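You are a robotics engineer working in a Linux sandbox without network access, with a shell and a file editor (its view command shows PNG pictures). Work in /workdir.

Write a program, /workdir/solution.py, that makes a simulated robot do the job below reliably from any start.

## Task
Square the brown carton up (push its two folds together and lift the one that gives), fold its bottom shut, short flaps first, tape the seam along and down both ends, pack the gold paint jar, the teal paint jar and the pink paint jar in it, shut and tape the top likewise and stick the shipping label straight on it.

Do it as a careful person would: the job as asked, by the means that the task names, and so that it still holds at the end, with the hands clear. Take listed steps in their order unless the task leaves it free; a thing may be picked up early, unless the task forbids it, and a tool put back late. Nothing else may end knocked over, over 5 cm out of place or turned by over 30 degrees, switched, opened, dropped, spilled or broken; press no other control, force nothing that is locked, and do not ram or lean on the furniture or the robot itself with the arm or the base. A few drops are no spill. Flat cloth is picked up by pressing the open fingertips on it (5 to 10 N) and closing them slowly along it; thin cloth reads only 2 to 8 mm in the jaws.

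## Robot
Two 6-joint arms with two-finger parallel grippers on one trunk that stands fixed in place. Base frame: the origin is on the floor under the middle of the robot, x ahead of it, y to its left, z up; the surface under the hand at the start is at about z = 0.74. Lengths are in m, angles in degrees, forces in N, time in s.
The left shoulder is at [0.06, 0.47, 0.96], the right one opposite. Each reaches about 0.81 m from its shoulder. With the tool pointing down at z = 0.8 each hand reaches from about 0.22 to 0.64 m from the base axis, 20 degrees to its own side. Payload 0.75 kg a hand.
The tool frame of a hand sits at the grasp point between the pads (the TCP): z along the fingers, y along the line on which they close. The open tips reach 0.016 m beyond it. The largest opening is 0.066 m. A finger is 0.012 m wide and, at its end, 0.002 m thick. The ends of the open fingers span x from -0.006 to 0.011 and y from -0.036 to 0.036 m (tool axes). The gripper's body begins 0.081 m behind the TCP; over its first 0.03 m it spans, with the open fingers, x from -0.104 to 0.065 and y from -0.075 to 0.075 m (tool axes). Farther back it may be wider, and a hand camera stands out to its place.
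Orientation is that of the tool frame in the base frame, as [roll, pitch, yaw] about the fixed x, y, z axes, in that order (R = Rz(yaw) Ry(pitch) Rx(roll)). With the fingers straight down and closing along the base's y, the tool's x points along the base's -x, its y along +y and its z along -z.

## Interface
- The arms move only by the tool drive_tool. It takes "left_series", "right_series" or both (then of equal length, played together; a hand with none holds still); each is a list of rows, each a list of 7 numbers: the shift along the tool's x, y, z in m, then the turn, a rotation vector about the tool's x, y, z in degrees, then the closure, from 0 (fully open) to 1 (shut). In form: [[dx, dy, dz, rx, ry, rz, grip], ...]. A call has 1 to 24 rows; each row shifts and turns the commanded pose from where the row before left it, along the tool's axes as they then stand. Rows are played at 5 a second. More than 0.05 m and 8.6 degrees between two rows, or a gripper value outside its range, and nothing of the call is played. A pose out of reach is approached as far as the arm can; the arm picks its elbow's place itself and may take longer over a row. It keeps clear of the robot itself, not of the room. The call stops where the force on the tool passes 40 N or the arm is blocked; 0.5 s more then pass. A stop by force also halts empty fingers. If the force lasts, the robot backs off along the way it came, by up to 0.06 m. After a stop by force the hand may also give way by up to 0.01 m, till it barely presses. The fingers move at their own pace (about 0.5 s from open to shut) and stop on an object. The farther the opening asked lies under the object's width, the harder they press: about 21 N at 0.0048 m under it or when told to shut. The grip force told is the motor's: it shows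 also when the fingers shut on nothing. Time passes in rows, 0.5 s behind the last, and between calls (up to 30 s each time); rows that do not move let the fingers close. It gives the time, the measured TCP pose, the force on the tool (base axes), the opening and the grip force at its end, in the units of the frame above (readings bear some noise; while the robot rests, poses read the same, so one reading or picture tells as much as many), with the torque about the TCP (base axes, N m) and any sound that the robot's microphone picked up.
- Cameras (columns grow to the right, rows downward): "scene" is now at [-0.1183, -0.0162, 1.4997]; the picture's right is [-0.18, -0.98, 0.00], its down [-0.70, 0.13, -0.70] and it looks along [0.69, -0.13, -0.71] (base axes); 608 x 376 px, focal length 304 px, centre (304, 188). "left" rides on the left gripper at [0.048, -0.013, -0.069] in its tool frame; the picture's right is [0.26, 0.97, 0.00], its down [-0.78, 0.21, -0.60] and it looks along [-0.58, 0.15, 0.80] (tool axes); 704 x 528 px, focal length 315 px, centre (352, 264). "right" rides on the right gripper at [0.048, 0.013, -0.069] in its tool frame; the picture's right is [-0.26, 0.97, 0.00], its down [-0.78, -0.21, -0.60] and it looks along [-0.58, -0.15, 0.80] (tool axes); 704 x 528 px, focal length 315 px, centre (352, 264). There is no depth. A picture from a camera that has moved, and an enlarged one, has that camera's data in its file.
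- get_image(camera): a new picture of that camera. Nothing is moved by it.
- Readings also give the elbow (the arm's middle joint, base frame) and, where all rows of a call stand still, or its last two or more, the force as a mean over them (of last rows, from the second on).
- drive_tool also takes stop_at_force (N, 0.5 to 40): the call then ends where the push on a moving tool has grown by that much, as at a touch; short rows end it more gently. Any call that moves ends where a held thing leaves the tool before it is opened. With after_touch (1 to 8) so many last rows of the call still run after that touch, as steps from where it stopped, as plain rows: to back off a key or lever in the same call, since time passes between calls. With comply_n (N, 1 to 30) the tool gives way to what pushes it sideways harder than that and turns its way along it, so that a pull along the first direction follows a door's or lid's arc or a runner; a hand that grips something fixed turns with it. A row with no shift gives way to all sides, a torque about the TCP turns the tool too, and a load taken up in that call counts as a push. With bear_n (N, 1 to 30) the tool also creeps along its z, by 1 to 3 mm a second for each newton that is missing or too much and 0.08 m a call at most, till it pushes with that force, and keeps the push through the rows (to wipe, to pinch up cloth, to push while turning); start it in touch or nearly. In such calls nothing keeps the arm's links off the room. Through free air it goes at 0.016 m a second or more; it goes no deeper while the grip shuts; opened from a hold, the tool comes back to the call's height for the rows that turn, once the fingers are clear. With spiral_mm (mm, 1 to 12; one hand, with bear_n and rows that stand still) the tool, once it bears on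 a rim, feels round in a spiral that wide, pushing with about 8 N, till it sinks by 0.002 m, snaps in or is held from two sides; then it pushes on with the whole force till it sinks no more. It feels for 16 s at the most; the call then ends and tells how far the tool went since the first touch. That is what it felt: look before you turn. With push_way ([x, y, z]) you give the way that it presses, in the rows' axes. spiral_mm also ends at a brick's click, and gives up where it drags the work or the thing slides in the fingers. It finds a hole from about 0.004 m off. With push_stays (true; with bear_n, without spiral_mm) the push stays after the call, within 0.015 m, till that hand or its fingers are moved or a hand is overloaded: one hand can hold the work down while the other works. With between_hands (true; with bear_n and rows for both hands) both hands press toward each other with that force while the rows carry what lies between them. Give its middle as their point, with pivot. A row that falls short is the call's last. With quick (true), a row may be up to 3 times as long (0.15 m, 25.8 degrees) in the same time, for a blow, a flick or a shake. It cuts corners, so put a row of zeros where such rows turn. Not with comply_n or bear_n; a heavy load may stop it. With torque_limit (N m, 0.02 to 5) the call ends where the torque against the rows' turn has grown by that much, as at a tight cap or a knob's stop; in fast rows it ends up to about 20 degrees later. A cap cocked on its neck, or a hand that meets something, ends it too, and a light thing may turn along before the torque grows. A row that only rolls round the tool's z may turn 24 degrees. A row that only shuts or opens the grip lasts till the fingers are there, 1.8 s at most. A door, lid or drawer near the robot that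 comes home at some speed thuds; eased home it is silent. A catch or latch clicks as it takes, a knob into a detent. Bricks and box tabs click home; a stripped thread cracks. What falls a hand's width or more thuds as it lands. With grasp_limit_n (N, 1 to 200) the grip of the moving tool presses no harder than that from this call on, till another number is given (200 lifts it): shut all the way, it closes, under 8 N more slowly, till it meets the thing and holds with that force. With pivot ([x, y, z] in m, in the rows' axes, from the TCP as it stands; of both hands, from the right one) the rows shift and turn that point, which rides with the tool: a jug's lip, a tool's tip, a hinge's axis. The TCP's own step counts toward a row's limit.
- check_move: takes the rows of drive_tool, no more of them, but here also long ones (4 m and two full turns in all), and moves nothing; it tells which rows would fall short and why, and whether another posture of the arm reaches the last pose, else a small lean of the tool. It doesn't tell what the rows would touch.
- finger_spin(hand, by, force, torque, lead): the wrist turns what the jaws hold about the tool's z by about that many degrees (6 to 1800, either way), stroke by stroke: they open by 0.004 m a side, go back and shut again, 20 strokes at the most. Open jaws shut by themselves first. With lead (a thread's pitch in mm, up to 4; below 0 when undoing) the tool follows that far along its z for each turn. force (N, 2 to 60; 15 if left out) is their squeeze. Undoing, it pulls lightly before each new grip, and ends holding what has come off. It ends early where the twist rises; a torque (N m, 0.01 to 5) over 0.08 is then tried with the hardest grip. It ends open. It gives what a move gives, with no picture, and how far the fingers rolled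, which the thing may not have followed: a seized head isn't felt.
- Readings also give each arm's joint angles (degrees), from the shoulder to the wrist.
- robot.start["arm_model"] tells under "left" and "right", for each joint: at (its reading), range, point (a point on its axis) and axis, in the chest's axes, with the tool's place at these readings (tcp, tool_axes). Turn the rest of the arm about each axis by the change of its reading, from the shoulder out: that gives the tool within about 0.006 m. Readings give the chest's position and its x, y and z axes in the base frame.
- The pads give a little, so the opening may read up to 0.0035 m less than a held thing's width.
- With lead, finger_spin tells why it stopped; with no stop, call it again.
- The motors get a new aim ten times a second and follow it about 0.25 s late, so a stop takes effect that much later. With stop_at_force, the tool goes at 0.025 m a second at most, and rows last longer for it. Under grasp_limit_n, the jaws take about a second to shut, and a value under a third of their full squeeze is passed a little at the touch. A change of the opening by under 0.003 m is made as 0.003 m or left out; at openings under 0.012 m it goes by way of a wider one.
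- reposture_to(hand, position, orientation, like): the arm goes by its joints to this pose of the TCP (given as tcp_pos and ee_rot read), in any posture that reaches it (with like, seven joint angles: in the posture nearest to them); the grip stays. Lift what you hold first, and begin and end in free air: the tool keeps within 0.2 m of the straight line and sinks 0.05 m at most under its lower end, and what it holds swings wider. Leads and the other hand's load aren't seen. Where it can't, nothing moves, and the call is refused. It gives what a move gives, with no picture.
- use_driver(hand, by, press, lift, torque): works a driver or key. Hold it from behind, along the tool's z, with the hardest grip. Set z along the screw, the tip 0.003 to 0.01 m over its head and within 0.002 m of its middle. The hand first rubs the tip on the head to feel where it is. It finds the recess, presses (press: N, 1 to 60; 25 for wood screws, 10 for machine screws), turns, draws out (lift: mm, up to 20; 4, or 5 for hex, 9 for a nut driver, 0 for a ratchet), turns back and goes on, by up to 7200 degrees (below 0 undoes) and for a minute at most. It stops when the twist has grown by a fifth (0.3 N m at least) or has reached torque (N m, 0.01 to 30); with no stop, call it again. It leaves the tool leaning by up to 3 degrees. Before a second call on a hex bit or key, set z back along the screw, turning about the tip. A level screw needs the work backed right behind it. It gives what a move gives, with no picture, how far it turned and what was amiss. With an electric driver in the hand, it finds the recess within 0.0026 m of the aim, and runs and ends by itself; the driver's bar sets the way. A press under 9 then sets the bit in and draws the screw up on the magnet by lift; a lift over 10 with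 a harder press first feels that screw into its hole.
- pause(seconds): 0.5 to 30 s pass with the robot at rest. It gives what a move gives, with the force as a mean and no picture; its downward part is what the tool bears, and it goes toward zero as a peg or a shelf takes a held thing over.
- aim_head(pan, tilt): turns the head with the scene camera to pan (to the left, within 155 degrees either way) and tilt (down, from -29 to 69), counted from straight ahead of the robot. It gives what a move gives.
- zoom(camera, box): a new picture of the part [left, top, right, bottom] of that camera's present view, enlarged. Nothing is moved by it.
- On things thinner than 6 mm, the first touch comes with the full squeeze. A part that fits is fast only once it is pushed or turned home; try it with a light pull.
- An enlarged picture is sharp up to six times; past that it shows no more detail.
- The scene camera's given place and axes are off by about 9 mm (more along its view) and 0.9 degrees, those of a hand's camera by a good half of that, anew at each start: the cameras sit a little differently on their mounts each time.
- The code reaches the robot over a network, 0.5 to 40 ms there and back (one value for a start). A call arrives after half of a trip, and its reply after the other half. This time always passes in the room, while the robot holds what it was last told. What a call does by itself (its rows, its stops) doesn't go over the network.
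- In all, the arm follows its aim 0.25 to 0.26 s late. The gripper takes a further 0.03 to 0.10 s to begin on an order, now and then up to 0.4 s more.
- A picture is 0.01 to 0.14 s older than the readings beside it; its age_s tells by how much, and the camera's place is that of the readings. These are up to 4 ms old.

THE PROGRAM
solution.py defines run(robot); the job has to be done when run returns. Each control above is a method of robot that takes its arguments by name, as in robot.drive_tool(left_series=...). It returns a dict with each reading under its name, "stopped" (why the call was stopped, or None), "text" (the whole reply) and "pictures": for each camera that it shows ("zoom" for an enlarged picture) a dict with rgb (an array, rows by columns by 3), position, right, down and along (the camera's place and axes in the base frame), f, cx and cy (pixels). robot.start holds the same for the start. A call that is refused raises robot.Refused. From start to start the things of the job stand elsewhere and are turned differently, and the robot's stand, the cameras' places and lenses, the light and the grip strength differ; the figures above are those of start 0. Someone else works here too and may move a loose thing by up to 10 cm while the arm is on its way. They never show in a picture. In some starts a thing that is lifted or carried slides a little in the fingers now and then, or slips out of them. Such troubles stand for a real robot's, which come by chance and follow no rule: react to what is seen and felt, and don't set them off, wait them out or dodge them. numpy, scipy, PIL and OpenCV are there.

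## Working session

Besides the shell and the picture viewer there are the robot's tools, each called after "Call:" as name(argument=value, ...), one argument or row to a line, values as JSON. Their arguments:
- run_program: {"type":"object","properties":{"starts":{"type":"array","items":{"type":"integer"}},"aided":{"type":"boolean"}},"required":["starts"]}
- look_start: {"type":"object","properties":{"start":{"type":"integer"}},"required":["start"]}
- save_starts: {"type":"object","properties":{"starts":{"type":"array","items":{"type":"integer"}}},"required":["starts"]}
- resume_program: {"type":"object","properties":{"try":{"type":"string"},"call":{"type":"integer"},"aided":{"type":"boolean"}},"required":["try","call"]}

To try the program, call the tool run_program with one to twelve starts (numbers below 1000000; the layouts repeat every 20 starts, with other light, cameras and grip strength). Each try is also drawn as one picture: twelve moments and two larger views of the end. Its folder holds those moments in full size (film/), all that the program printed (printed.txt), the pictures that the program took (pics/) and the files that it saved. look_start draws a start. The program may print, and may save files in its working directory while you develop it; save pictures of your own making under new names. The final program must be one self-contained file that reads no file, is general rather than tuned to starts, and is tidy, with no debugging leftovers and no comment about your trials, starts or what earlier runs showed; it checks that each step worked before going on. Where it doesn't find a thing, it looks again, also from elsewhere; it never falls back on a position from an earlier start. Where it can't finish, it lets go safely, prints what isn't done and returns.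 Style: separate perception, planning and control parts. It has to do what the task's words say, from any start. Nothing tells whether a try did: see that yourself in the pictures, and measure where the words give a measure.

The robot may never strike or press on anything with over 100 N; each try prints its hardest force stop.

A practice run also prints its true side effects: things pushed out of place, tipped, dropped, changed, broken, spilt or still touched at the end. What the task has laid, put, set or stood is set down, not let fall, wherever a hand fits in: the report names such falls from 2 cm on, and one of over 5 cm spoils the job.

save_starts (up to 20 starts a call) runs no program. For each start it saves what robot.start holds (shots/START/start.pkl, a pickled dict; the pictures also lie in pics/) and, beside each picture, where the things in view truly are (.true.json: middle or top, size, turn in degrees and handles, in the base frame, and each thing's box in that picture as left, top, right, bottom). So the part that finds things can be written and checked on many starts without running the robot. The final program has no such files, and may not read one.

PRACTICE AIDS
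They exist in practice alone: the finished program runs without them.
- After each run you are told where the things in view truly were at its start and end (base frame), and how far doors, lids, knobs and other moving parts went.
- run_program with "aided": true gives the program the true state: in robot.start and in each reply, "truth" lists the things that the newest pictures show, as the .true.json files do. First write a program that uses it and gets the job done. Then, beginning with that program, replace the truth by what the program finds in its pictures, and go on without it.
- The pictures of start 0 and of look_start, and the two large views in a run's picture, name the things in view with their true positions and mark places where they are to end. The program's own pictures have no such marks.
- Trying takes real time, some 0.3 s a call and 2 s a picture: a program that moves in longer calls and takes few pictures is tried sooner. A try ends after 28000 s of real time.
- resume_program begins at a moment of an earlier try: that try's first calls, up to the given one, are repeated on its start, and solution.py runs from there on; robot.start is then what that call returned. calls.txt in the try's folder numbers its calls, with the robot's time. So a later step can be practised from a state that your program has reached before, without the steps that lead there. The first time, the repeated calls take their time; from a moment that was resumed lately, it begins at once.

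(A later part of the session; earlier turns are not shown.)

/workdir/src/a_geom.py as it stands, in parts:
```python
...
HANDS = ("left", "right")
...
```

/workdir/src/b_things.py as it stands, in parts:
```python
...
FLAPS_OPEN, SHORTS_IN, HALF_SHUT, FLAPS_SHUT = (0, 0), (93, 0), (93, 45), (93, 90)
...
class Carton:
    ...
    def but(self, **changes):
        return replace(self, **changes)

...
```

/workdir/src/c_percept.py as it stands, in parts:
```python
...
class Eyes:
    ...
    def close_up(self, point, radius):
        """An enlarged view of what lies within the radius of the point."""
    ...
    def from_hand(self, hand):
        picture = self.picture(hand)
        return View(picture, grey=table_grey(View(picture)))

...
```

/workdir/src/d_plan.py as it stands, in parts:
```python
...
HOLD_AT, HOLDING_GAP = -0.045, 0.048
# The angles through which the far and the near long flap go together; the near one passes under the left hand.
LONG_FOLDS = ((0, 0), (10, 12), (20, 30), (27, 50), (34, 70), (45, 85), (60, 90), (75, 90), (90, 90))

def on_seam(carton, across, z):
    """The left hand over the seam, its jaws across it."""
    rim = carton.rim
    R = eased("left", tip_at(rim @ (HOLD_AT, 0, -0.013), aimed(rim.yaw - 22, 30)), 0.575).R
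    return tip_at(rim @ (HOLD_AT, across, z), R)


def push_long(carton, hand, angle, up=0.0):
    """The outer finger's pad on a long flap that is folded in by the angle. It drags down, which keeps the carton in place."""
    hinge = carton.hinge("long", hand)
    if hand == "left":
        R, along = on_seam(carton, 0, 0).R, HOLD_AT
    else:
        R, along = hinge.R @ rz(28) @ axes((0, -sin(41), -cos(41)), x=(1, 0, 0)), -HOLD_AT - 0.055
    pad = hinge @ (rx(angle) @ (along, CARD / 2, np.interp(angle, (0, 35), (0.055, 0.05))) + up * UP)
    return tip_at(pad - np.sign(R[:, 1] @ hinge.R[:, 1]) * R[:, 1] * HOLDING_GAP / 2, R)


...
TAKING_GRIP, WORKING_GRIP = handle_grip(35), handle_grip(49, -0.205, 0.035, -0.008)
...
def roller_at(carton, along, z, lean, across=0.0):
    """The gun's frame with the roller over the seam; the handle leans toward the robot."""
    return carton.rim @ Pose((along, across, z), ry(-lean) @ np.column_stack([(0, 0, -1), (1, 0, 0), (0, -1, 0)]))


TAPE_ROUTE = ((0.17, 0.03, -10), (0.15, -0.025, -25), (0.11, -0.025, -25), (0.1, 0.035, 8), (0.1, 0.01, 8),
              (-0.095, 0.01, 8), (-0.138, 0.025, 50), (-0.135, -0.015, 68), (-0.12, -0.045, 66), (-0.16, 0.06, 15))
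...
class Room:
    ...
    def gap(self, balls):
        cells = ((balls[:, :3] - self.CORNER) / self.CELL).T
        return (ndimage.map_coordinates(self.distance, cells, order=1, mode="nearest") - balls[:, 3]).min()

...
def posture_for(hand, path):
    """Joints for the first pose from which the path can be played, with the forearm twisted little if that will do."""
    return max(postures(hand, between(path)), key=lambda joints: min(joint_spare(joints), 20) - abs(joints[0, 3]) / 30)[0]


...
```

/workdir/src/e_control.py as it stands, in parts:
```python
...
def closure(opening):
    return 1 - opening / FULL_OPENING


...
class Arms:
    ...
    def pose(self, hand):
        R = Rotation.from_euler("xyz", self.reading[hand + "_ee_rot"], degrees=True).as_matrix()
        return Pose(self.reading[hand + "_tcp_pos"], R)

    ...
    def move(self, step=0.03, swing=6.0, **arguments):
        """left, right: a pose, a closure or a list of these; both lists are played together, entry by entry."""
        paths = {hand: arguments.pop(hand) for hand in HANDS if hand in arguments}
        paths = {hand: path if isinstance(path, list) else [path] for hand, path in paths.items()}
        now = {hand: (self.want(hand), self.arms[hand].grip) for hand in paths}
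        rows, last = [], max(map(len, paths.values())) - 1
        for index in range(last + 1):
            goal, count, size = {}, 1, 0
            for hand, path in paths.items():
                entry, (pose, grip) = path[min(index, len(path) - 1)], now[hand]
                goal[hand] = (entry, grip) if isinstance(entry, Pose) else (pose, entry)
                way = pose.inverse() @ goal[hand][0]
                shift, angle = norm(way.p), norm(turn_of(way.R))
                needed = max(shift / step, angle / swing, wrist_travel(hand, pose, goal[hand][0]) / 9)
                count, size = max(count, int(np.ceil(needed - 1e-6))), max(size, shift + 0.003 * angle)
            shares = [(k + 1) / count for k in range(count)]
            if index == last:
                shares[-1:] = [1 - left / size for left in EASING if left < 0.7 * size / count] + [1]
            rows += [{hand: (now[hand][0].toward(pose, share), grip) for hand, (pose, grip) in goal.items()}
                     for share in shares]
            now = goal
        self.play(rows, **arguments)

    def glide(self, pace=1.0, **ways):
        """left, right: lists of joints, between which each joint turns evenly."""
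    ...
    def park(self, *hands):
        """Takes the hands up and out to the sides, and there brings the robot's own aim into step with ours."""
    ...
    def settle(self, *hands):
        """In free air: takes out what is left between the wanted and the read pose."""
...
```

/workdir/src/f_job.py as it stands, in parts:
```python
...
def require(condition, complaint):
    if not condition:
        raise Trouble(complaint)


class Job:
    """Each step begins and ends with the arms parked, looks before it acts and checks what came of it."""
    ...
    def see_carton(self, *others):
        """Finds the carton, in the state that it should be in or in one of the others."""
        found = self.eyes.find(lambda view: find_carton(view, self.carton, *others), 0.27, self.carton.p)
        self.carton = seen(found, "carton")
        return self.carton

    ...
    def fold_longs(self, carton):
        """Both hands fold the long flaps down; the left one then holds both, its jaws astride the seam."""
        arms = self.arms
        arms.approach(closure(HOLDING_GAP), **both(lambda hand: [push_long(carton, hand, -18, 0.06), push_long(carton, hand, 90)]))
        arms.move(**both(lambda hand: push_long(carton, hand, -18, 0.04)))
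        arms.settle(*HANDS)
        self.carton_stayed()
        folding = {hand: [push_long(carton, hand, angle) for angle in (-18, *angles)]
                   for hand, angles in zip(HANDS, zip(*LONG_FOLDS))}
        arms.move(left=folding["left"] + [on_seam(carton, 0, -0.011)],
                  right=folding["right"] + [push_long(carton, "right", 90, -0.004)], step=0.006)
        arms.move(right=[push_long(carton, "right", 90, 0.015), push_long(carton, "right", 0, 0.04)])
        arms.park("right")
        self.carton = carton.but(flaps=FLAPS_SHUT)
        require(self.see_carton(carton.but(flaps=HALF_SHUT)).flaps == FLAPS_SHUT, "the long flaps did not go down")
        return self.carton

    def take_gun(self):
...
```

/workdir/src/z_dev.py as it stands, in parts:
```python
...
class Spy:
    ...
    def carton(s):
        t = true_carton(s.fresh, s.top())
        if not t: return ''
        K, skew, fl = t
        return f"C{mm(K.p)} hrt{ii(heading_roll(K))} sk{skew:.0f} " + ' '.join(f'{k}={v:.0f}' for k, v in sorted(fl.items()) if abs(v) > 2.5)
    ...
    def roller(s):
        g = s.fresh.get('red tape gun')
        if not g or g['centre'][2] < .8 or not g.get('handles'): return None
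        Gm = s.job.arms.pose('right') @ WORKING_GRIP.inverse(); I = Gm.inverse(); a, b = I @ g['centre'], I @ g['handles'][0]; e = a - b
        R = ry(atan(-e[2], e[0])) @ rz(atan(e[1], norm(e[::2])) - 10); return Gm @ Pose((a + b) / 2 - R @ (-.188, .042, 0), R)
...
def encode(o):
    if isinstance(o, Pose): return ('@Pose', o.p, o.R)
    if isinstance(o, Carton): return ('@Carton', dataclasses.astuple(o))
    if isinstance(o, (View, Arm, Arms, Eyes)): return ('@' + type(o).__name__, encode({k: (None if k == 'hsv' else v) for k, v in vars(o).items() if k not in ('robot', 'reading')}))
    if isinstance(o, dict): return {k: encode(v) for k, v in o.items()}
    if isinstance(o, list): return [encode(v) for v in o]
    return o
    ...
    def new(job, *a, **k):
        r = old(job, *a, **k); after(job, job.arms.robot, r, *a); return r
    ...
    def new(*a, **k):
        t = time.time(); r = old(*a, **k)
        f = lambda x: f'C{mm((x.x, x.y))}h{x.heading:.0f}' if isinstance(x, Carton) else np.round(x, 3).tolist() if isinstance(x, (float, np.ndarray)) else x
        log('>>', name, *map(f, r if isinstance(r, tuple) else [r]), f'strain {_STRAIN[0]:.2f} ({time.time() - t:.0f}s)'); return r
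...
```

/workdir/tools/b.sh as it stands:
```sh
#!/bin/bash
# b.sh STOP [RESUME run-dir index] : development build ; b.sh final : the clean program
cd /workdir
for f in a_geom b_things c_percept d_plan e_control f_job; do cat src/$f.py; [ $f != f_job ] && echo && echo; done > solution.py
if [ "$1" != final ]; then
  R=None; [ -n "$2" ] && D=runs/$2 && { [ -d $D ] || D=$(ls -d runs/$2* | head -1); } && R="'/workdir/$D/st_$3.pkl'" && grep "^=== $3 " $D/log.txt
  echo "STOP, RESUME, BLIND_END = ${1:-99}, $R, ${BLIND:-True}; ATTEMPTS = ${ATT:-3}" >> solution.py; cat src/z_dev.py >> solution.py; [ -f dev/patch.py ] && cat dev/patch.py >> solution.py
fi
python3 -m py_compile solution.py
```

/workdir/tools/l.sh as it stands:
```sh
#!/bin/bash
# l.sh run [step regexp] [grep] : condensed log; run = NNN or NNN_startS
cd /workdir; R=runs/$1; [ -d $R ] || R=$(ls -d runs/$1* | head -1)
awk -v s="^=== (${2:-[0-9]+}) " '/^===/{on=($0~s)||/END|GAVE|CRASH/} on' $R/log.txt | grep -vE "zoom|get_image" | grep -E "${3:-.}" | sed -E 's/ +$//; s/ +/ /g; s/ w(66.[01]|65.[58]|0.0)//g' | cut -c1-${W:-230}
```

```bash
cd /workdir && W=220 tools/l.sh 099_start25 9 | head -48; echo; W=220 tools/l.sh 099_start29 9 | head -34
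```

```text
=== 9 shut and tape the bottom (after call 219, t=402.0, real 667)
>> saw carton [372 -87] h53.8 roll0 sk4.9 fl0 ERR [0 -1 -1] h-0.2 sk2.5
#222 fold_longs:1690 |l p[551 370 1164] e[1 3 1] F[-10 2 -7] w47.7 |r p[476 -373 1169] e[1 -1 1] F[0 0 4] w47.9 || C[372 -85 864] hrt[53 0 0] sk0 rbf=100
#223 fold_longs:1690 |l p[374 5 1037] e[0 0 -1] F[1 -1 5] w47.7 |r p[323 -159 1051] e[1 0 0] F[2 1 4] w47.9 || C[371 -86 864] hrt[54 0 0] sk2 lbf=102 rbf=100
#224 fold_longs:1691 |l p[373 5 1017] e[0 0 -1] F[1 -1 4] w47.7 |r p[322 -159 1030] e[0 0 0] F[1 1 5] w47.9
#227 fold_longs:1696 |l p[354 -31 970] e[12 6 8] F[0 12 4] w48.5 |r p[361 -102 950] e[-1 1 5] F[0 -2 10] w47.7 || C[384 -87 864] hrt[61 0 0] sk3 bbf=34 fbf=84 lbf=102 rbf=100
#228 fold_longs:1696 |l p[341 -55 932] e[8 0 17] F[-3 12 12] w47.7 |r p[362 -102 944] e[0 2 7] F[1 -1 12] w47.5 || C[382 -88 864] hrt[61 0 0] sk1 bbf=89 fbf=91 lbf=102 rbf=100
#229 fold_longs:1698 |r p[331 -146 1032] e[-1 -1 -2] F[1 3 -6] w47.9 || C[381 -90 864] hrt[61 0 0] sk1 bbf=90 fbf=91 ftf=4 lbf=102 rbf=100
#230 fold_longs:1699 |r p[403 -682 1330] e[0 2 -1] F[1 -1 -6] w47.9
>> saw carton [381 -90] h61.2 roll0 sk4.9 fl90 ERR [0 1 -1] h0.8 sk3.5
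>> saw gun [602 -587] 3
#236 take_gun:1707 |r p[414 -559 1014] e[-1 -1 1] F[0 -1 5] w65.7 || C[380 -91 864] hrt[61 0 0] sk2 bbf=90 fbf=91 ftf=4 lbf=102 rbf=100
#237 take_gun:1707 |r p[405 -564 869] e[2 1 1] F[1 -2 4] w65.7
#238 take_gun:1708 |r p[406 -565 819] e[2 1 1] F[2 -2 2] w65.7
#242 take_gun:1712 |r p[406 -566 763] e[2 -1 0] F[-6 2 6] w21.8 || C[380 -91 864] hrt[61 0 0] sk2 bbf=90 fbf=91 ftf=5 lbf=102 rbf=100
#243 take_gun:1714 |r p[401 -565 872] e[-2 0 -4] F[1 1 -11] w21.6
#244 take_gun:1715 |r p[405 -566 1076] e[1 -1 -3] F[12 -3 2] w21.6 || C[380 -92 864] hrt[61 0 0] sk2 bbf=90 fbf=91 ftf=5 lbf=102 rbf=100
#245 take_gun:1715 |r p[404 -566 1076] e[0 0 -3] F[12 -3 1] w21.6
#246 lay_tape:1736 |r p[589 -202 1123] e[2 -1 -8] F[-21 -6 -13] w21.6 roller[269 34 22] lean3 side-3
#247 lay_tape:1737 |r p[586 -200 1135] e[-2 0 4] F[-16 -5 -14] w21.6 roller[170 -34 49] lean-10 side-12
#248 lay_tape:1737 |r p[588 -199 1129] e[1 2 -3] F[-19 -5 -12] w21.6 roller[169 -32 43] lean-11 side-12
#249 lay_tape:1738 |r p[612 -215 1041] e[-8 -3 -16] F[-9 -1 -8] w21.6 roller[155 -34 -21] lean-26 side-13
#250 lay_tape:1739 |r p[601 -201 1052] e[3 -1 -5] F[26 5 0] w21.6 roller[141 -29 -9] lean-25 side-13
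#251 lay_tape:1739 |r p[594 -197 1051] e[3 -1 -6] F[29 6 2] w21.6 roller[133 -29 -10] lean-25 side-13
#252 lay_tape:1739 |r p[589 -195 1051] e[4 -2 -6] F[29 6 2] w21.6 roller[127 -30 -9] lean-26 side-13
#253 lay_tape:1739 |r p[586 -196 1051] e[6 -6 -6] F[28 5 1] w21.6 roller[128 -30 -13] lean-24 side-12
#254 lay_tape:1739 |r p[582 -195 1052] e[8 -8 -5] F[28 2 1] w21.6 roller[126 -30 -13] lean-23 side-12
#255 lay_tape:1739 |r p[578 -194 1052] e[9 -10 -5] F[27 2 1] w21.8 roller[127 -30 -16] lean-21 side-11
#256 lay_tape:1739 |r p[575 -192 1053] e[11 -11 -4] F[29 3 0] w22.3 roller[127 -32 -18] lean-20 side-12
>> SAYS Trying to shut and tape the bottom: the tape did not stick to the far wall.
#257 let_go:1829 |l p[340 -61 946] e[1 -2 12] F[0 0 -1] w48.1 |r p[578 -193 1051] e[4 -1 -3] F[-12 -4 -8] w21.8 || C[380 -92 864] hrt[61 0 0] sk2 bbf=75 fbf=77 ftf=3 lbf=102 rbf=100
#258 let_go:1831 |r p[570 -209 1136] e[-25 -7 -18] F[8 3 -5] w21.6 || C[380 -92 864] hrt[61 0 0] sk2 bbf=74 fbf=75 ftf=3 lbf=102 rbf=100
#259 let_go:1837 |l p[326 -41 969] e[-1 0 2] F[6 -10 -2] w56.1 || C[379 -86 864] hrt[60 0 0] sk3 bbf=53 fbf=59 lbf=102 rbf=100
#260 let_go:1839 |l p[449 661 1249] e[-2 -3 -1] F[7 3 6] w56.1 || C[378 -86 864] hrt[60 0 0] sk3 bbf=53 fbf=54 lbf=102 rbf=100
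#261 let_go:1839 |l p[330 754 1281] e[-1 -2 -1] F[5 4 8] w56.1 || C[379 -86 864] hrt[60 0 0] sk3 bbf=53 fbf=54 lbf=102 rbf=100
#263 return_gun:1721 |r p[409 -565 1079] e[4 1 0] F[11 -3 2] w21.6
#264 return_gun:1722 |r p[408 -567 887] e[4 -1 1] F[2 -1 2] w21.6
#265 return_gun:1722 |r p[408 -569 833] e[4 -3 0] F[1 -3 -1] w21.6
#266 return_gun:1723 |r p[411 -569 767] e[7 -3 2] F[-7 2 4] w21.6
#267 return_gun:1724 |r p[410 -568 882] e[5 -2 4] F[-2 1 -7] w65.9
#268 let_go:1842 |r p[380 -719 1317] e[-2 1 0] F[0 1 -6] w65.9 ||
>> saw carton [377 -86] h60.5 roll0 sk6.0 fl45 ERR [-2 0 -1] h0.6 sk3.4
#272 fold_longs:1690 |l p[503 576 1217] e[-1 -1 0] F[-8 0 -8] w48.1 |r p[474 -506 1228] e[-1 0 -1] F[0 -1 3] w48.1
#273 fold_longs:1690 |l p[368 5 1037] e[-1 0 -1] F[1 -1 4] w48.1 |r p[334 -162 1050] e[0 0 -1] F[-1 -1 2] w48.1 || C[379 -86 864] hrt[60 0 0] sk3 bbf=53 fbf=54 lbf=102 rbf=100
#274 fold_longs:1691 |l p[368 5 1017] e[-1 0 -1] F[1 -1 4] w48.1 |r p[335 -162 1030] e[0 0 0] F[2 0 5] w48.1
#277 fold_longs:1696 |l p[343 -40 963] e[1 1 1] F[-4 10 0] w48.1 |r p[369 -103 949] e[1 0 4] F[2 -1 8] w47.9 || C[381 -82 864] hrt[60 0 0] sk3 bbf=53 fbf=84 lbf=102 rbf=100
#278 fold_longs:1696 |l p[339 -57 931] e[5 2 17] F[-2 9 14] w47.9 |r p[370 -102 943] e[2 1 7] F[2 -2 13] w47.5 || C[380 -83 864] hrt[60 0 0] sk3 bbf=90 fbf=91 lbf=102 rbf=100
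#279 fold_longs:1698 |r p[343 -148 1032] e[0 -1 -1] F[4 4 -3] w48.1 || C[379 -86 864] hrt[60 0 0] sk3 bbf=90 fbf=91 ftf=3 lbf=102 rbf=100

=== 9 shut and tape the bottom (after call 171, t=322.7, real 533)
>> saw carton [369 -85] h51.1 roll0 sk3.0 fl0 ERR [-3 2 -1] h0.3 sk0.4
#174 fold_longs:1690 |l p[549 383 1167] e[1 2 1] F[-9 2 -7] w48.0 |r p[480 -383 1177] e[0 0 1] F[-1 -1 3] w48.0 || C[372 -86 864] hrt[49 0 0] sk0 rbf=100
#175 fold_longs:1690 |l p[374 9 1039] e[1 0 1] F[1 -2 4] w48.0 |r p[318 -157 1051] e[0 -1 1] F[0 0 3] w48.0 || C[372 -87 864] hrt[51 0 0] sk3 lbf=100 rbf=100
#176 fold_longs:1691 |l p[373 9 1017] e[0 0 -1] F[1 0 5] w48.0 |r p[317 -156 1031] e[0 0 0] F[0 0 4] w48.0
#179 fold_longs:1696 |l p[351 -28 971] e[11 4 8] F[-1 12 4] w48.8 |r p[359 -101 950] e[-1 2 5] F[-2 -2 10] w47.8 || C[383 -88 864] hrt[56 0 0] sk3 bbf=34 fbf=82 lbf=100 rbf=100
#180 fold_longs:1696 |l p[338 -51 935] e[7 0 20] F[-6 15 11] w47.8 |r p[360 -100 943] e[0 2 6] F[-1 -2 11] w47.7 || C[382 -90 864] hrt[56 0 0] sk2 bbf=86 fbf=90 ftf=4 lbf=91 rbf=91
#181 fold_longs:1698 |r p[327 -144 1031] e[-1 -1 -3] F[3 4 -3] w48.0 || C[380 -93 864] hrt[56 0 0] sk2 bbf=86 btf=-4 fbf=90 ftf=6 lbf=91 rbf=91
#182 fold_longs:1699 |r p[401 -690 1334] e[0 2 -2] F[2 -1 -4] w48.0 || C[380 -94 864] hrt[56 0 0] sk2 bbf=86 btf=-4 fbf=90 ftf=7 lbf=91 rbf=91
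>> saw carton [376 -92] h57.1 roll0 sk3.0 fl90 ERR [-4 2 -1] h0.8 sk0.5
>> saw gun [594 -549] 7
#188 take_gun:1707 |r p[413 -531 988] e[0 0 2] F[0 -1 4] || C[379 -95 864] hrt[56 0 0] sk2 bbf=86 btf=-4 fbf=90 ftf=7 lbf=91 rbf=91
#189 take_gun:1707 |r p[396 -543 870] e[1 0 2] F[0 -1 4]
#190 take_gun:1708 |r p[396 -542 818] e[1 1 0] F[1 1 3]
#194 take_gun:1712 |r p[398 -543 764] e[3 0 1] F[-8 4 5] w21.7
#195 take_gun:1714 |r p[393 -542 871] e[-1 1 -5] F[1 1 -12] w21.7 || C[379 -96 864] hrt[56 0 0] sk2 bbf=86 btf=-4 fbf=90 ftf=7 lbf=91 rbf=91
#196 take_gun:1715 |r p[396 -543 1075] e[1 0 -4] F[13 -1 1] w21.7
#197 take_gun:1715 |r p[396 -543 1075] e[2 0 -4] F[13 -2 1] w21.7
#198 lay_tape:1736 |r p[583 -216 1131] e[1 -1 -6] F[-19 -6 -13] w21.7 || C[379 -96 864] hrt[56 0 0] sk2 bbf=86 btf=-4 fbf=90 ftf=8 lbf=91 rbf=91 roller[257 47 31] lean1 side-2
#199 lay_tape:1737 |r p[583 -215 1139] e[1 0 2] F[-5 -2 -10] w21.7 roller[172 -25 55] lean-11 side-12
#200 lay_tape:1738 |r p[606 -232 1056] e[1 -1 -1] F[-20 -3 -10] w21.7 roller[159 -23 -3] lean-26 side-11
#201 lay_tape:1739 |r p[587 -218 1050] e[3 -1 -7] F[21 4 -1] w21.7 roller[135 -26 -7] lean-26 side-12
#202 lay_tape:1739 |r p[581 -215 1050] e[4 -3 -7] F[24 5 0] w21.7 roller[128 -27 -6] lean-26 side-12
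#203 lay_tape:1739 |r p[578 -215 1052] e[6 -6 -5] F[25 3 0] w21.7 roller[128 -26 -8] lean-25 side-11
#204 lay_tape:1739 |r p[575 -214 1052] e[8 -8 -5] F[24 2 0] w21.8 roller[127 -28 -9] lean-24 side-12
#205 lay_tape:1739 |r p[570 -212 1052] e[8 -9 -5] F[24 2 -1] w22.0 roller[128 -26 -14] lean-22 side-11
#206 lay_tape:1739 |r p[566 -210 1052] e[8 -10 -5] F[23 0 0] w22.5 roller[127 -28 -16] lean-20 side-11
#207 lay_tape:1739 |r p[561 -207 1053] e[9 -10 -4] F[24 1 0] w23.1 roller[127 -29 -19] lean-18 side-11
>> SAYS Trying to shut and tape the bottom: the tape did not stick to the far wall.
#208 let_go:1829 |l p[335 -58 948] e[1 -1 12] F[-1 3 -1] w48.4 |r p[564 -210 1053] e[3 -4 -2] F[-12 -4 -6] w22.4 || C[379 -96 864] hrt[56 0 0] sk3 bbf=73 fbf=78 ftf=4 lbf=91 rbf=91
#209 let_go:1831 |r p[567 -221 1165] e[-13 -3 10] F[11 2 4] w21.8 || C[380 -96 864] hrt[56 0 0] sk3 bbf=72 fbf=77 ftf=4 lbf=91 rbf=91
#210 let_go:1837 |l p[324 -38 973] e[0 0 3] F[6 -11 -1] w56.4 || C[370 -87 864] hrt[53 0 0] sk3 bbf=51 fbf=59 lbf=91 rbf=91
#211 let_go:1839 |l p[452 655 1251] e[-2 -3 1] F[7 3 8] w56.3 || C[370 -88 864] hrt[53 0 0] sk3 bbf=51 fbf=53 lbf=91 rbf=91
#212 let_go:1839 |l p[336 749 1284] e[0 -3 1] F[4 4 7] w56.3
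```

```bash
cd /workdir && W=220 tools/l.sh 099_start21 9 | head -70
```

```text
=== 9 shut and tape the bottom (after call 209, t=381.8, real 666)
>> saw carton [372 -83] h56.0 roll0 sk5.6 fl0 ERR [1 4 -1] h0.1 sk3.0
#212 fold_longs:1690 |l p[547 407 1172] e[0 1 0] F[-7 0 -4] w48.0 |r p[480 -394 1179] e[0 -1 0] F[0 0 4] w48.0 || C[371 -86 864] hrt[54 0 0] sk0 rbf=100
#213 fold_longs:1690 |l p[371 8 1038] e[0 0 0] F[1 -1 3] w48.0 |r p[324 -155 1051] e[0 1 1] F[2 0 5] w48.0 || C[371 -87 864] hrt[56 0 0] sk3 lbf=100 rbf=100
#214 fold_longs:1691 |l p[370 9 1017] e[0 0 -1] F[0 -1 4] w48.0 |r p[324 -156 1031] e[0 0 0] F[1 0 5] w48.0
#217 fold_longs:1696 |l p[350 -31 972] e[9 4 9] F[-3 14 4] w48.8 |r p[361 -98 950] e[-1 1 5] F[0 -1 10] w47.6 || C[382 -88 864] hrt[61 0 0] sk3 bbf=33 fbf=82 ftf=3 lbf=99 rbf=100
#218 fold_longs:1696 |l p[338 -51 934] e[6 2 19] F[-2 10 16] w48.0 |r p[362 -97 943] e[0 2 7] F[-2 -2 11] w47.6 || C[381 -88 864] hrt[61 0 0] sk2 bbf=88 fbf=90 ftf=4 lbf=92 rbf=91
#219 fold_longs:1698 |r p[331 -142 1031] e[-2 -1 -3] F[2 2 -5] w48.0 || C[379 -92 864] hrt[61 0 0] sk2 bbf=89 btf=-4 fbf=90 ftf=6 lbf=92 rbf=91
#220 fold_longs:1699 |r p[403 -676 1326] e[0 2 -2] F[1 -1 -4] w48.0 || C[379 -92 864] hrt[61 0 0] sk2 bbf=89 btf=-4 fbf=90 ftf=7 lbf=92 rbf=91
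>> saw carton [380 -87] h62.0 roll0 sk5.6 fl90 ERR [1 5 -1] h0.9 sk3.7
>> saw gun [600 -604] 6
#226 take_gun:1707 |r p[419 -588 976] e[0 0 1] F[0 0 4] w65.9 || C[379 -93 864] hrt[61 0 0] sk2 bbf=89 btf=-4 fbf=90 ftf=7 lbf=92 rbf=91
#227 take_gun:1707 |r p[401 -593 870] e[1 0 1] F[1 -1 5] w65.9
#228 take_gun:1708 |r p[401 -594 818] e[0 -1 0] F[1 -1 4] w65.9
#232 take_gun:1712 |r p[404 -594 764] e[3 -1 1] F[-6 3 7] w21.8
#233 take_gun:1714 |r p[399 -593 871] e[-2 0 -5] F[1 1 -12] w21.8 || C[378 -93 864] hrt[61 0 0] sk2 bbf=89 btf=-4 fbf=90 ftf=8 lbf=92 rbf=91
#234 take_gun:1715 |r p[402 -593 1075] e[1 0 -4] F[11 -3 0] w21.8
#235 take_gun:1715 |r p[402 -594 1075] e[2 0 -5] F[12 -3 1] w21.8
#236 lay_tape:1736 |r p[586 -198 1123] e[1 -2 -7] F[-19 -6 -12] w21.8 roller[259 78 19] lean3 side10
#237 lay_tape:1737 |r p[587 -193 1128] e[2 2 -2] F[1 1 -1] w21.8 roller[164 16 22] lean-9 side2
#238 lay_tape:1737 |r p[586 -196 1130] e[0 0 0] F[1 1 -9] w21.8 roller[166 9 25] lean-9 side1
#239 lay_tape:1738 |r p[608 -210 1054] e[-12 -4 -3] F[3 1 -1] w21.8 roller[146 9 -30] lean-24 side2
#240 lay_tape:1739 |r p[601 -196 1052] e[2 -2 -5] F[28 6 2] w21.8 roller[131 15 -31] lean-24 side1
#241 lay_tape:1739 |r p[595 -195 1054] e[4 -5 -3] F[27 5 2] w21.8 roller[128 12 -32] lean-23 side1
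#242 lay_tape:1739 |r p[592 -195 1054] e[6 -7 -3] F[28 4 1] w21.8 roller[128 13 -33] lean-22 side1
#243 lay_tape:1739 |r p[588 -194 1054] e[8 -10 -3] F[28 4 1] w21.8 roller[127 11 -34] lean-21 side1
#244 lay_tape:1739 |r p[584 -193 1055] e[9 -12 -2] F[28 2 2] w21.8 roller[128 12 -38] lean-19 side1
#244 !! heard: rip
#245 lay_tape:1741 |r p[582 -192 1089] e[7 -10 -1] F[-18 -9 -12] w21.8 roller[128 13 -4] lean-19 side2
#245 !! heard: rip
#246 lay_tape:1742 |r p[486 -133 1152] e[2 0 -2] F[16 8 2] w21.8 roller[111 20 35] lean9 side2
#247 lay_tape:1743 |r p[431 -105 1130] e[2 -1 15] F[9 6 7] w21.8 || C[378 -93 864] hrt[61 0 0] sk2 bbf=90 btf=-4 fbf=90 ftf=8 lbf=92 rbf=91 roller[51 21 14] lean10 side3
#248 lay_tape:1744 |l p[422 -6 947] e[0 0 0] F[-13 9 -2] || C[379 -91 864] hrt[61 0 0] sk2 bbf=90 fbf=89 ftf=6 lbf=92 rbf=91 roller[50 19 14] lean10 side4
#249 lay_tape:1746 |r p[365 -70 1131] e[2 -1 16] F[8 8 8] w21.8 || C[380 -89 864] hrt[61 0 0] sk2 bbf=90 fbf=53 ftf=4 lbf=92 rbf=91 roller[-27 18 14] lean9 side4
#249 !! heard: snap
#250 lay_tape:1747 |l p[409 -36 932] e[1 -4 19] F[4 -4 14] || C[379 -91 864] hrt[61 0 0] sk2 bbf=90 fbf=53 ftf=6 lbf=92 rbf=91 roller[-28 20 14] lean9 side4
#251 lay_tape:1748 |r p[306 -40 1131] e[1 -2 16] F[5 6 5] w21.8 roller[-96 21 15] lean8 side5
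#252 lay_tape:1749 |r p[172 32 1111] e[-2 1 1] F[3 -13 -10] w21.8 || C[379 -91 864] hrt[61 0 0] sk2 bbf=90 fbf=53 ftf=5 lbf=92 rbf=91 roller[-143 15 22] lean40 side3
#253 lay_tape:1749 |r p[116 64 1016] e[-1 2 0] r[1 2 -1] F[-3 6 -2] w21.8 roller[-139 15 -9] lean67 side3
#254 lay_tape:1752 |r p[127 57 1010] e[-5 3 -4] r[2 2 0] F[-7 17 -7] w21.8 roller[-126 15 -14] lean67 side4
#255 lay_tape:1752 |r p[129 59 1010] e[-10 4 -3] r[2 3 0] F[-3 -5 -1] w21.8 || C[380 -91 864] hrt[61 0 0] sk2 bbf=90 fbf=53 ftf=5 lbf=92 rbf=91 roller[-126 16 -15] lean66 side4
#256 lay_tape:1752 |r p[136 58 1011] e[-11 3 -2] r[3 3 0] F[-8 3 -1] w22.2 || C[385 -94 864] hrt[61 0 0] sk-2 bbf=90 fbf=53 lbf=92 rbf=91 roller[-126 19 -14] lean67 side3
#257 lay_tape:1752 |r p[139 61 1009] e[-16 5 -3] r[3 3 1] F[-8 0 -1] w23.0 || C[385 -93 864] hrt[61 0 0] sk-2 bbf=90 fbf=53 lbf=92 rbf=91 roller[-125 19 -17] lean66 side2
#258 lay_tape:1752 |r p[140 61 1009] e[-21 7 -5] r[3 3 1] F[-13 12 -4] w23.4 || C[387 -93 864] hrt[61 0 0] sk-2 bbf=90 fbf=53 lbf=92 rbf=91 roller[-125 21 -16] lean67 side3
#259 lay_tape:1753 |r p[140 61 994] e[-21 7 0] r[4 3 1] F[-12 4 1] w23.4 || C[387 -93 864] hrt[62 0 0] sk-2 bbf=90 fbf=53 lbf=92 rbf=91 roller[-125 21 -31] lean67 side3
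#260 lay_tape:1754 |r p[194 23 1154] e[-1 3 -3] F[0 8 -4] w22.6 || C[387 -93 864] hrt[61 0 0] sk-2 bbf=90 fbf=53 lbf=92 rbf=91 roller[-188 11 41] lean21 side2
#261 lay_tape:1754 |r p[225 8 1180] e[-1 4 2] F[1 12 0] w22.2 roller[-192 14 63] lean11 side3
#262 lay_tape:1755 |r p[491 -144 1222] e[-8 -3 -5] F[-6 -2 -8] w21.8 roller[46 7 116] lean-10 side2
#263 lay_tape:1756 |l p[412 -23 954] e[-1 1 2] F[0 1 -6] || C[384 -88 864] hrt[61 0 0] sk-1 bbf=53 fbf=53 lbf=92 rbf=91 roller[51 5 115] lean-10 side3
#264 shut_and_tape:1763 |l p[429 592 1278] e[0 -1 1] F[6 4 7]
#265 shut_and_tape:1763 |l p[391 622 1288] e[0 -1 1] F[6 5 7]
#267 return_gun:1721 |r p[405 -592 1081] e[3 2 2] F[12 -4 1] w21.8
#268 return_gun:1722 |r p[404 -594 880] e[3 -1 4] F[0 0 1] w21.8
#269 return_gun:1722 |r p[405 -595 836] e[3 -2 3] F[0 -2 1] w21.8
#270 return_gun:1723 |r p[410 -596 771] e[8 -3 6] F[-6 2 5] w21.8
#271 return_gun:1724 |r p[408 -594 884] e[6 -1 6] F[1 0 -7]
#272 shut_and_tape:1765 |r p[390 -696 1312] e[1 4 0] F[2 -1 -4] ||
>> saw carton [384 -85] h61.2 roll0 sk5.6 fl90 ERR [0 3 -1] h0.2 sk7.0
=== GAVE UP
```

```bash
cd /workdir && W=220 tools/l.sh 099_start27 9 | head -30; echo; W=220 tools/l.sh 099_start28 9 | head -24
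```

```text
=== 9 shut and tape the bottom (after call 196, t=372.0, real 628)
>> saw carton [359 -82] h56.0 roll0 sk4.1 fl0 ERR [-1 1 -1] h0.7 sk1.8
#199 fold_longs:1690 |l p[543 405 1174] e[0 3 3] F[-9 2 -6] w47.9 |r p[474 -390 1180] e[-2 0 1] F[-1 -2 5] w47.9 || C[360 -83 864] hrt[54 0 0] sk0 rbf=101
#200 fold_longs:1690 |l p[357 11 1040] e[1 0 2] F[1 -1 4] w47.9 |r p[315 -158 1052] e[2 -2 1] F[1 0 5] w47.9 || C[360 -83 864] hrt[55 0 0] sk2 lbf=98 rbf=101
#201 fold_longs:1691 |l p[356 11 1018] e[0 0 0] F[2 -2 5] w47.9 |r p[312 -158 1031] e[0 -2 0] F[1 -1 5] w47.9
#204 fold_longs:1696 |l p[338 -29 970] e[11 4 8] F[-3 16 3] w48.6 |r p[349 -99 948] e[-2 1 3] F[-2 -2 8] w47.9 || C[368 -91 864] hrt[62 0 0] sk3 bbf=30 fbf=78 ftf=3 lbf=98 rbf=101
#205 fold_longs:1696 |l p[324 -52 928] e[6 0 13] F[-5 14 8] w48.3 |r p[349 -98 939] e[-2 2 3] F[2 0 8] w47.9 || C[367 -90 864] hrt[62 0 0] sk2 bbf=91 fbf=88 ftf=3 lbf=98 rbf=101
#206 fold_longs:1698 |r p[320 -143 1032] e[-2 -1 -2] F[4 4 -4] w47.9 || C[366 -92 864] hrt[62 0 0] sk2 bbf=90 fbf=86 ftf=4 lbf=98 rbf=101
#207 fold_longs:1699 |r p[402 -681 1330] e[-2 0 0] F[1 -1 -6] w47.9 || C[366 -93 864] hrt[62 0 0] sk2 bbf=90 fbf=86 ftf=5 lbf=98 rbf=101
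>> saw carton [366 -90] h63.9 roll0 sk5.2 fl45 ERR [1 3 -1] h1.2 sk3.2
>> SAYS Trying to shut and tape the bottom: the long flaps did not go down.
#211 let_go:1829 |l p[324 -57 939] e[2 -2 9] F[-1 2 -2] w48.6 |r p[401 -680 1332] e[-1 1 1] F[-3 4 -9] w47.9 || C[367 -94 864] hrt[62 0 0] sk2 bbf=78 fbf=75 ftf=3 lbf=98
#212 let_go:1837 |l p[311 -39 965] e[1 -1 1] F[6 -14 0] w56.4 |r p[366 -670 1343] e[1 1 0] F[6 -4 8] w56.1 || C[367 -91 864] hrt[63 0 0] sk3 bbf=53 fbf=56 lbf=98
#213 let_go:1839 |l p[447 663 1250] e[1 -3 2] F[10 5 8] w56.4 |r p[395 -662 1323] e[-1 1 0] F[-4 6 -8] w56.1 ||
#214 let_go:1839 |l p[325 758 1283] e[0 -3 1] F[7 6 8] w56.4 |r p[402 -658 1320] e[-2 2 1] F[-3 1 -3] w56.1
>> saw carton [368 -90] h63.1 roll0 sk4.9 fl45 ERR [1 1 -1] h0.6 sk2.3
#219 fold_longs:1690 |l p[441 88 1078] e[0 2 1] F[-9 10 -6] w48.6 |r p[380 -213 1078] e[-1 0 -2] F[1 -2 5] w47.9 || C[367 -90 864] hrt[63 0 0] sk3 bbf=53 fbf=49 lbf=98 rbf=101
#220 fold_longs:1690 |l p[356 1 1038] e[2 0 0] F[1 -3 5] w48.6 |r p[330 -168 1050] e[-1 1 -1] F[2 0 3] w47.9 || C[367 -91 864] hrt[63 0 0] sk3 bbf=53 fbf=49 lbf=98 rbf=101
#221 fold_longs:1691 |l p[355 1 1019] e[1 -1 1] F[2 -2 5] w48.6 |r p[330 -168 1031] e[0 1 0] F[1 0 5] w47.9
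#224 fold_longs:1696 |l p[331 -45 963] e[0 1 0] F[-5 14 -1] w48.6 |r p[363 -107 949] e[2 1 4] F[2 0 7] w47.6 || C[369 -88 864] hrt[63 0 0] sk3 bbf=53 fbf=76 lbf=98 rbf=101
#225 fold_longs:1696 |l p[327 -65 929] e[3 0 14] F[-7 17 8] w48.6 |r p[363 -107 940] e[2 0 4] F[3 -1 8] w47.9 || C[368 -90 864] hrt[63 0 0] sk3 bbf=91 fbf=86 ftf=3 lbf=98 rbf=101
#226 fold_longs:1698 |r p[337 -155 1032] e[-1 -1 -2] F[2 2 -5] w47.9 || C[368 -93 864] hrt[63 0 0] sk3 bbf=91 fbf=84 ftf=4 lbf=98 rbf=101
#227 fold_longs:1699 |r p[402 -653 1314] e[-1 3 -1] F[0 0 -5] w47.9
>> saw carton [368 -91] h64.2 roll0 sk5.2 fl45 ERR [0 3 -1] h1.4 sk2.7
>> SAYS Trying to shut and tape the bottom: the long flaps did not go down.
#231 let_go:1829 |l p[326 -69 942] e[0 -1 11] F[0 -1 -2] w49.0 |r p[401 -655 1316] e[-2 1 0] F[-4 2 -7] w47.9 || C[369 -92 864] hrt[63 0 0] sk3 bbf=78 fbf=68 ftf=3 lbf=98
#232 let_go:1837 |l p[313 -51 966] e[1 2 0] F[6 -14 -1] w56.8 |r p[366 -649 1331] e[1 1 0] F[3 0 -6] w56.1 || C[361 -83 864] hrt[63 0 0] sk2 bbf=56 fbf=50 lbf=98
#233 let_go:1839 |l p[457 655 1238] e[2 0 -1] F[8 2 4] w56.8 |r p[393 -633 1307] e[0 2 -2] F[0 1 4] w56.1 ||
#234 let_go:1839 |l p[310 765 1273] e[0 0 0] F[6 6 9] w56.8 |r p[400 -630 1302] e[0 1 -1] F[-1 -2 4] w56.1
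=== GAVE UP

=== 9 shut and tape the bottom (after call 194, t=364.7, real 595)
>> saw carton [378 -104] h59.0 roll0 sk4.1 fl0 ERR [0 -1 -1] h0.3 sk1.5
#197 fold_longs:1690 |l p[552 423 1179] e[0 0 2] F[-10 1 -8] w47.9 |r p[472 -414 1181] e[0 -1 2] F[1 0 3] w47.9 || C[378 -102 864] hrt[57 0 0] sk0 rbf=100
#198 fold_longs:1690 |l p[370 -11 1039] e[0 0 1] F[0 0 5] w47.9 |r p[335 -180 1051] e[0 0 1] F[1 -1 5] w47.9 || C[378 -103 864] hrt[59 0 0] sk3 lbf=100 rbf=100
#199 fold_longs:1691 |l p[370 -12 1017] e[0 0 -1] F[1 -1 4] w47.9 |r p[334 -180 1030] e[-1 1 0] F[2 0 4] w47.9
#202 fold_longs:1696 |l p[355 -51 970] e[12 6 7] F[-2 13 3] w48.6 |r p[370 -121 948] e[0 1 3] F[1 -2 9] w47.8 || C[390 -109 864] hrt[67 0 0] sk2 bbf=34 fbf=87 lbf=94 rbf=94
#203 fold_longs:1696 |l p[352 -68 952] e[16 8 38] r[-2 -2 1] F[2 -1 5] w48.3 |r p[372 -124 944] e[2 -3 8] F[-2 -4 3] w46.2 || C[392 -112 864] hrt[67 0 0] sk3 bbf=60 fbf=90 ftf=3 lbf=93 rbf=94
#203 !! stopped in row 13 (left hand): the force on the tool passed its limit at 40 N (the readings are from after the stop); the commanded pose is now the measured one
>> SAYS Trying to shut and tape the bottom: a hand met something.
#204 let_go:1829 |l p[353 -67 965] e[1 0 10] F[0 2 -4] w48.3 |r p[373 -124 958] e[1 1 11] F[0 -3 -3] w47.9 || C[391 -116 864] hrt[68 0 0] sk3 bbf=46 fbf=78 ftf=3 lbf=93 rbf=94
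#205 let_go:1837 |l p[336 -51 1001] e[-2 0 13] F[7 -14 1] w56.3 |r p[371 -150 984] e[0 1 7] F[8 6 -2] w55.9 || C[390 -118 864] hrt[69 0 0] sk3 bbf=30 fbf=50 lbf=93 rbf=94
#206 let_go:1839 |l p[460 661 1241] e[-1 5 -2] F[9 4 6] w56.3 |r p[462 -569 1268] e[-5 0 7] F[2 -1 -2] w55.9 ||
#207 let_go:1839 |l p[315 766 1271] e[-2 3 -6] F[5 5 6] w56.3 |r p[397 -662 1323] e[-7 0 4] F[2 1 -5] w55.9
>> saw carton [392 -120] h69.9 roll0 sk3.8 fl45 ERR [2 -2 -1] h0.8 sk1.2
#212 fold_longs:1690 |l p[513 158 1109] e[-1 1 1] F[-9 8 -6] w48.3 |r p[427 -293 1101] e[0 -2 -1] F[1 0 3] w47.9 || C[390 -118 864] hrt[69 0 0] sk3 bbf=30 fbf=50 lbf=93 rbf=94
#213 fold_longs:1690 |l p[364 -31 1041] e[-3 0 3] F[2 -4 4] w48.3 |r p[361 -204 1051] e[-4 -1 1] F[0 -1 4] w47.9
#214 fold_longs:1691 |l p[363 -31 1019] e[-3 -1 1] F[2 -5 3] w48.3 |r p[364 -203 1030] e[0 1 0] F[1 -1 5] w47.9
#215 fold_longs:1692 |l p[368 -29 1017] e[2 1 0] F[-3 4 1] w48.3
#218 fold_longs:1696 |l p[356 -77 966] e[8 3 3] F[-6 16 0] w48.6 |r p[390 -140 946] e[2 -1 1] F[-2 -3 6] w47.8 || C[391 -120 864] hrt[70 0 0] sk3 bbf=45 fbf=90 lbf=93 rbf=94
#219 fold_longs:1696 |l p[353 -100 929] e[8 1 14] F[-5 16 8] w48.3 |r p[391 -139 946] e[2 0 9] F[2 -6 16] w47.3 || C[391 -119 864] hrt[70 0 0] sk3 bbf=90 fbf=90 lbf=93 rbf=94
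#220 fold_longs:1698 |r p[371 -188 1034] e[0 0 0] F[-1 1 -6] w47.9 || C[390 -120 864] hrt[71 0 0] sk3 bbf=90 fbf=90 lbf=93 rbf=94
#221 fold_longs:1699 |r p[394 -628 1292] e[0 -1 -2] F[2 0 -4] w47.9 || C[390 -121 864] hrt[71 0 0] sk3 bbf=90 fbf=90 lbf=93 rbf=94
>> saw carton [388 -122] h71.8 roll0 sk1.5 fl45 ERR [-2 -1 -1] h1.1 sk-1.1
>> SAYS Trying to shut and tape the bottom: the long flaps did not go down.
```

```bash
cd /workdir && ls runs/099_start25/film runs/099_start25/pics | head -80; cat tools/mont.py; cat runs/099_start25/calls.txt | sed -n 244,252p | cut -c1-150
```

```text
runs/099_start25/film:
00_0s.png
01_13s.png
02_38s.png
03_69s.png
04_96s.png
05_153s.png
06_195s.png
07_277s.png
08_349s.png
09_438s.png
10_604s.png
11_615s.png

runs/099_start25/pics:
000_left.json
000_left.png
000_right.json
000_right.png
000_scene.json
000_scene.png
006_scene.json
006_scene.png
008_scene.json
008_scene.png
010_scene.json
010_scene.png
012_scene.json
012_scene.png
014_scene.json
014_scene.png
016_scene.json
016_scene.png
018_zoom.json
018_zoom.png
020_zoom.json
020_zoom.png
023_zoom.json
023_zoom.png
028_left.json
028_left.png
039_zoom.json
039_zoom.png
044_left.json
044_left.png
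054_zoom.json
054_zoom.png
059_left.json
059_left.png
069_zoom.json
069_zoom.png
074_left.json
074_left.png
084_zoom.json
084_zoom.png
086_zoom.json
086_zoom.png
091_zoom.json
091_zoom.png
124_zoom.json
124_zoom.png
129_zoom.json
129_zoom.png
152_zoom.json
152_zoom.png
157_zoom.json
157_zoom.png
198_zoom.json
198_zoom.png
200_zoom.json
200_zoom.png
207_zoom.json
207_zoom.png
215_zoom.json
215_zoom.png
217_zoom.json
217_zoom.png
223_zoom.json
223_zoom.png
234_zoom.json
import sys, cv2, numpy as np
def mont(files, out, cols=3, w=608, labels=None):
    ims=[]
    for i,f in enumerate(files):
        im=cv2.imread(f) if isinstance(f,str) else f
        if im is None: continue
        s=w/im.shape[1]
        im=cv2.resize(im,None,fx=s,fy=s,interpolation=cv2.INTER_AREA if s<1 else cv2.INTER_CUBIC)
        lab=labels[i] if labels else ('/'.join(f.split('/')[-3:]) if isinstance(f,str) else str(i))
        cv2.putText(im,lab,(4,14),cv2.FONT_HERSHEY_SIMPLEX,0.45,(0,255,255),1)
        ims.append(im)
    h=max(i.shape[0] for i in ims)
    ims=[np.pad(i,((0,h-i.shape[0]),(0,w-i.shape[1]),(0,0))) for i in ims]
    while len(ims)%cols: ims.append(np.zeros_like(ims[0]))
    cv2.imwrite(out,np.vstack([np.hstack(ims[i:i+cols]) for i in range(0,len(ims),cols)]))
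if __name__=='__main__':
    mont(sys.argv[4:],sys.argv[1],int(sys.argv[2]),int(sys.argv[3]))
244 454.0 s drive_tool
245 455.1 s drive_tool
246 458.7 s drive_tool
247 459.5 s drive_tool
248 460.3 s drive_tool
249 462.5 s drive_tool
250 464.2 s drive_tool
251 465.4 s drive_tool
252 466.5 s drive_tool
```

```bash
cd /workdir && python3 - <<'EOF'
import re
def sub(path, old, new, count=1):
    s=open(path).read(); assert old in s, (path, old); open(path,'w').write(s.replace(old,new,count))
open('tools/ed.py','w').write('''def sub(name, old, new):
    import glob
    path=glob.glob(f'/workdir/src/{name}*.py')[0]; s=open(path).read(); assert s.count(old)==1, (path, s.count(old), old); open(path,'w').write(s.replace(old,new))
def redef(name, head, new):
    """replace the def/class that begins with head (including its indentation) up to the next line of no deeper indentation"""
    import glob,re
    path=glob.glob(f'/workdir/src/{name}*.py')[0]; L=open(path).read().split('\\n'); k=[i for i,l in enumerate(L) if l.startswith(head)]; assert len(k)==1,(head,k); k=k[0]
    ind=len(head)-len(head.lstrip()); e=k+1
    while e<len(L) and (not L[e].strip() or len(L[e])-len(L[e].lstrip())>ind): e+=1
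    while not L[e-1].strip(): e-=1
    if new.strip(): L[k:e]=new.strip('\\n').split('\\n')
    else:
        while e<len(L) and not L[e].strip(): e+=1
        L[k:e]=[]
    open(path,'w').write('\\n'.join(L))
''')
exec(open('tools/ed.py').read())
sub('e_', '''"""left, right: a pose, a closure or a list of these; both lists are played together, entry by entry."""''',
 '''"""left, right: a pose, a closure, a pair of them or a list of such entries; both lists are played together."""''')
sub('e_', '''goal[hand] = (entry, grip) if isinstance(entry, Pose) else (pose, entry)''',
 '''goal[hand] = entry if isinstance(entry, tuple) else (entry, grip) if isinstance(entry, Pose) else (pose, entry)''')
sub('d_', '''# The angles through which the far and the near long flap go together; the near one passes under the left hand.
LONG_FOLDS = ((0, 0), (10, 12), (20, 30), (27, 50), (34, 70), (45, 85), (60, 90), (75, 90), (90, 90))''',
'''# The angles through which the far and the near long flap go together, and the right jaws' gap.
# The near flap passes under the left hand; then the right jaws shut to let the far one by.
LONG_FOLDS = ((-18, -18, HOLDING_GAP), (0, 0, HOLDING_GAP), (10, 12, HOLDING_GAP), (20, 30, HOLDING_GAP), (27, 50, HOLDING_GAP),
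              (32, 65, HOLDING_GAP), (37, 78, 0.025), (43, 88, 0), (52, 90, 0), (64, 90, 0), (77, 90, 0), (90, 90, 0))''')
sub('d_', 'def push_long(carton, hand, angle, up=0.0):', 'def push_long(carton, hand, angle, up=0.0, gap=HOLDING_GAP):')
sub('d_', '* R[:, 1] * HOLDING_GAP / 2, R)', '* R[:, 1] * gap / 2, R)')
sub('f_', '''        folding = {hand: [push_long(carton, hand, angle) for angle in (-18, *angles)]
                   for hand, angles in zip(HANDS, zip(*LONG_FOLDS))}
        arms.move(left=folding["left"] + [on_seam(carton, 0, -0.011)],
                  right=folding["right"] + [push_long(carton, "right", 90, -0.004)], step=0.006)
        arms.move(right=[push_long(carton, "right", 90, 0.015), push_long(carton, "right", 0, 0.04)])
        arms.park("right")
        self.carton = carton.but(flaps=FLAPS_SHUT)
        require(self.see_carton(carton.but(flaps=HALF_SHUT)).flaps == FLAPS_SHUT, "the long flaps did not go down")
        return self.carton
''','''        arms.move(left=[push_long(carton, "left", angle) for angle, _, _ in LONG_FOLDS] + [on_seam(carton, 0, -0.011)],
                  right=[(push_long(carton, "right", angle, gap=gap), closure(gap)) for _, angle, gap in LONG_FOLDS], step=0.006)
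        arms.move(right=[push_long(carton, "right", 90, 0.015, 0), push_long(carton, "right", 0, 0.04, 0)])
        arms.park("right")
        self.carton = carton.but(flaps=FLAPS_SHUT)
        return self.see_carton()
''')
EOF
cat > dev/patch.py <<'EOF'
def lay_tape(self, carton):
    arms = self.arms; spy = arms.robot; data = []
    arms.glide(right=[posture_for("right", [roller_at(carton, *point) @ WORKING_GRIP for point in TAPE_ROUTE])])
    arms.settle("right")
    for point in ((0.17, 0.03, -10), (0.16, 0.0, -25), (0.15, 0.05, -10), (0.108, 0.045, 8), (0.05, 0.04, 8)):
        arms.move(right=roller_at(carton, *point) @ WORKING_GRIP, step=0.015)
        v = self.eyes.close_up(carton.rim @ (0.1, 0, 0.03), 0.22)
        data.append(dict(point=point, zoom=encode(v), left=encode(self.eyes.from_hand("left")), right=encode(self.eyes.from_hand("right")), pose=encode(arms.pose("right")), lpose=encode(arms.pose("left")), carton=encode(carton), T=dict(spy.T), true=encode(spy.roller())))
    pickle.dump(data, open('gun.pkl', 'wb'))
    raise RuntimeError('end of experiment')
Job.lay_tape = lay_tape
EOF
ATT=1 BLIND=False tools/b.sh 9 099_start25 9
```

```text
=== 9 shut and tape the bottom (after call 219, t=402.0, real 667)
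```

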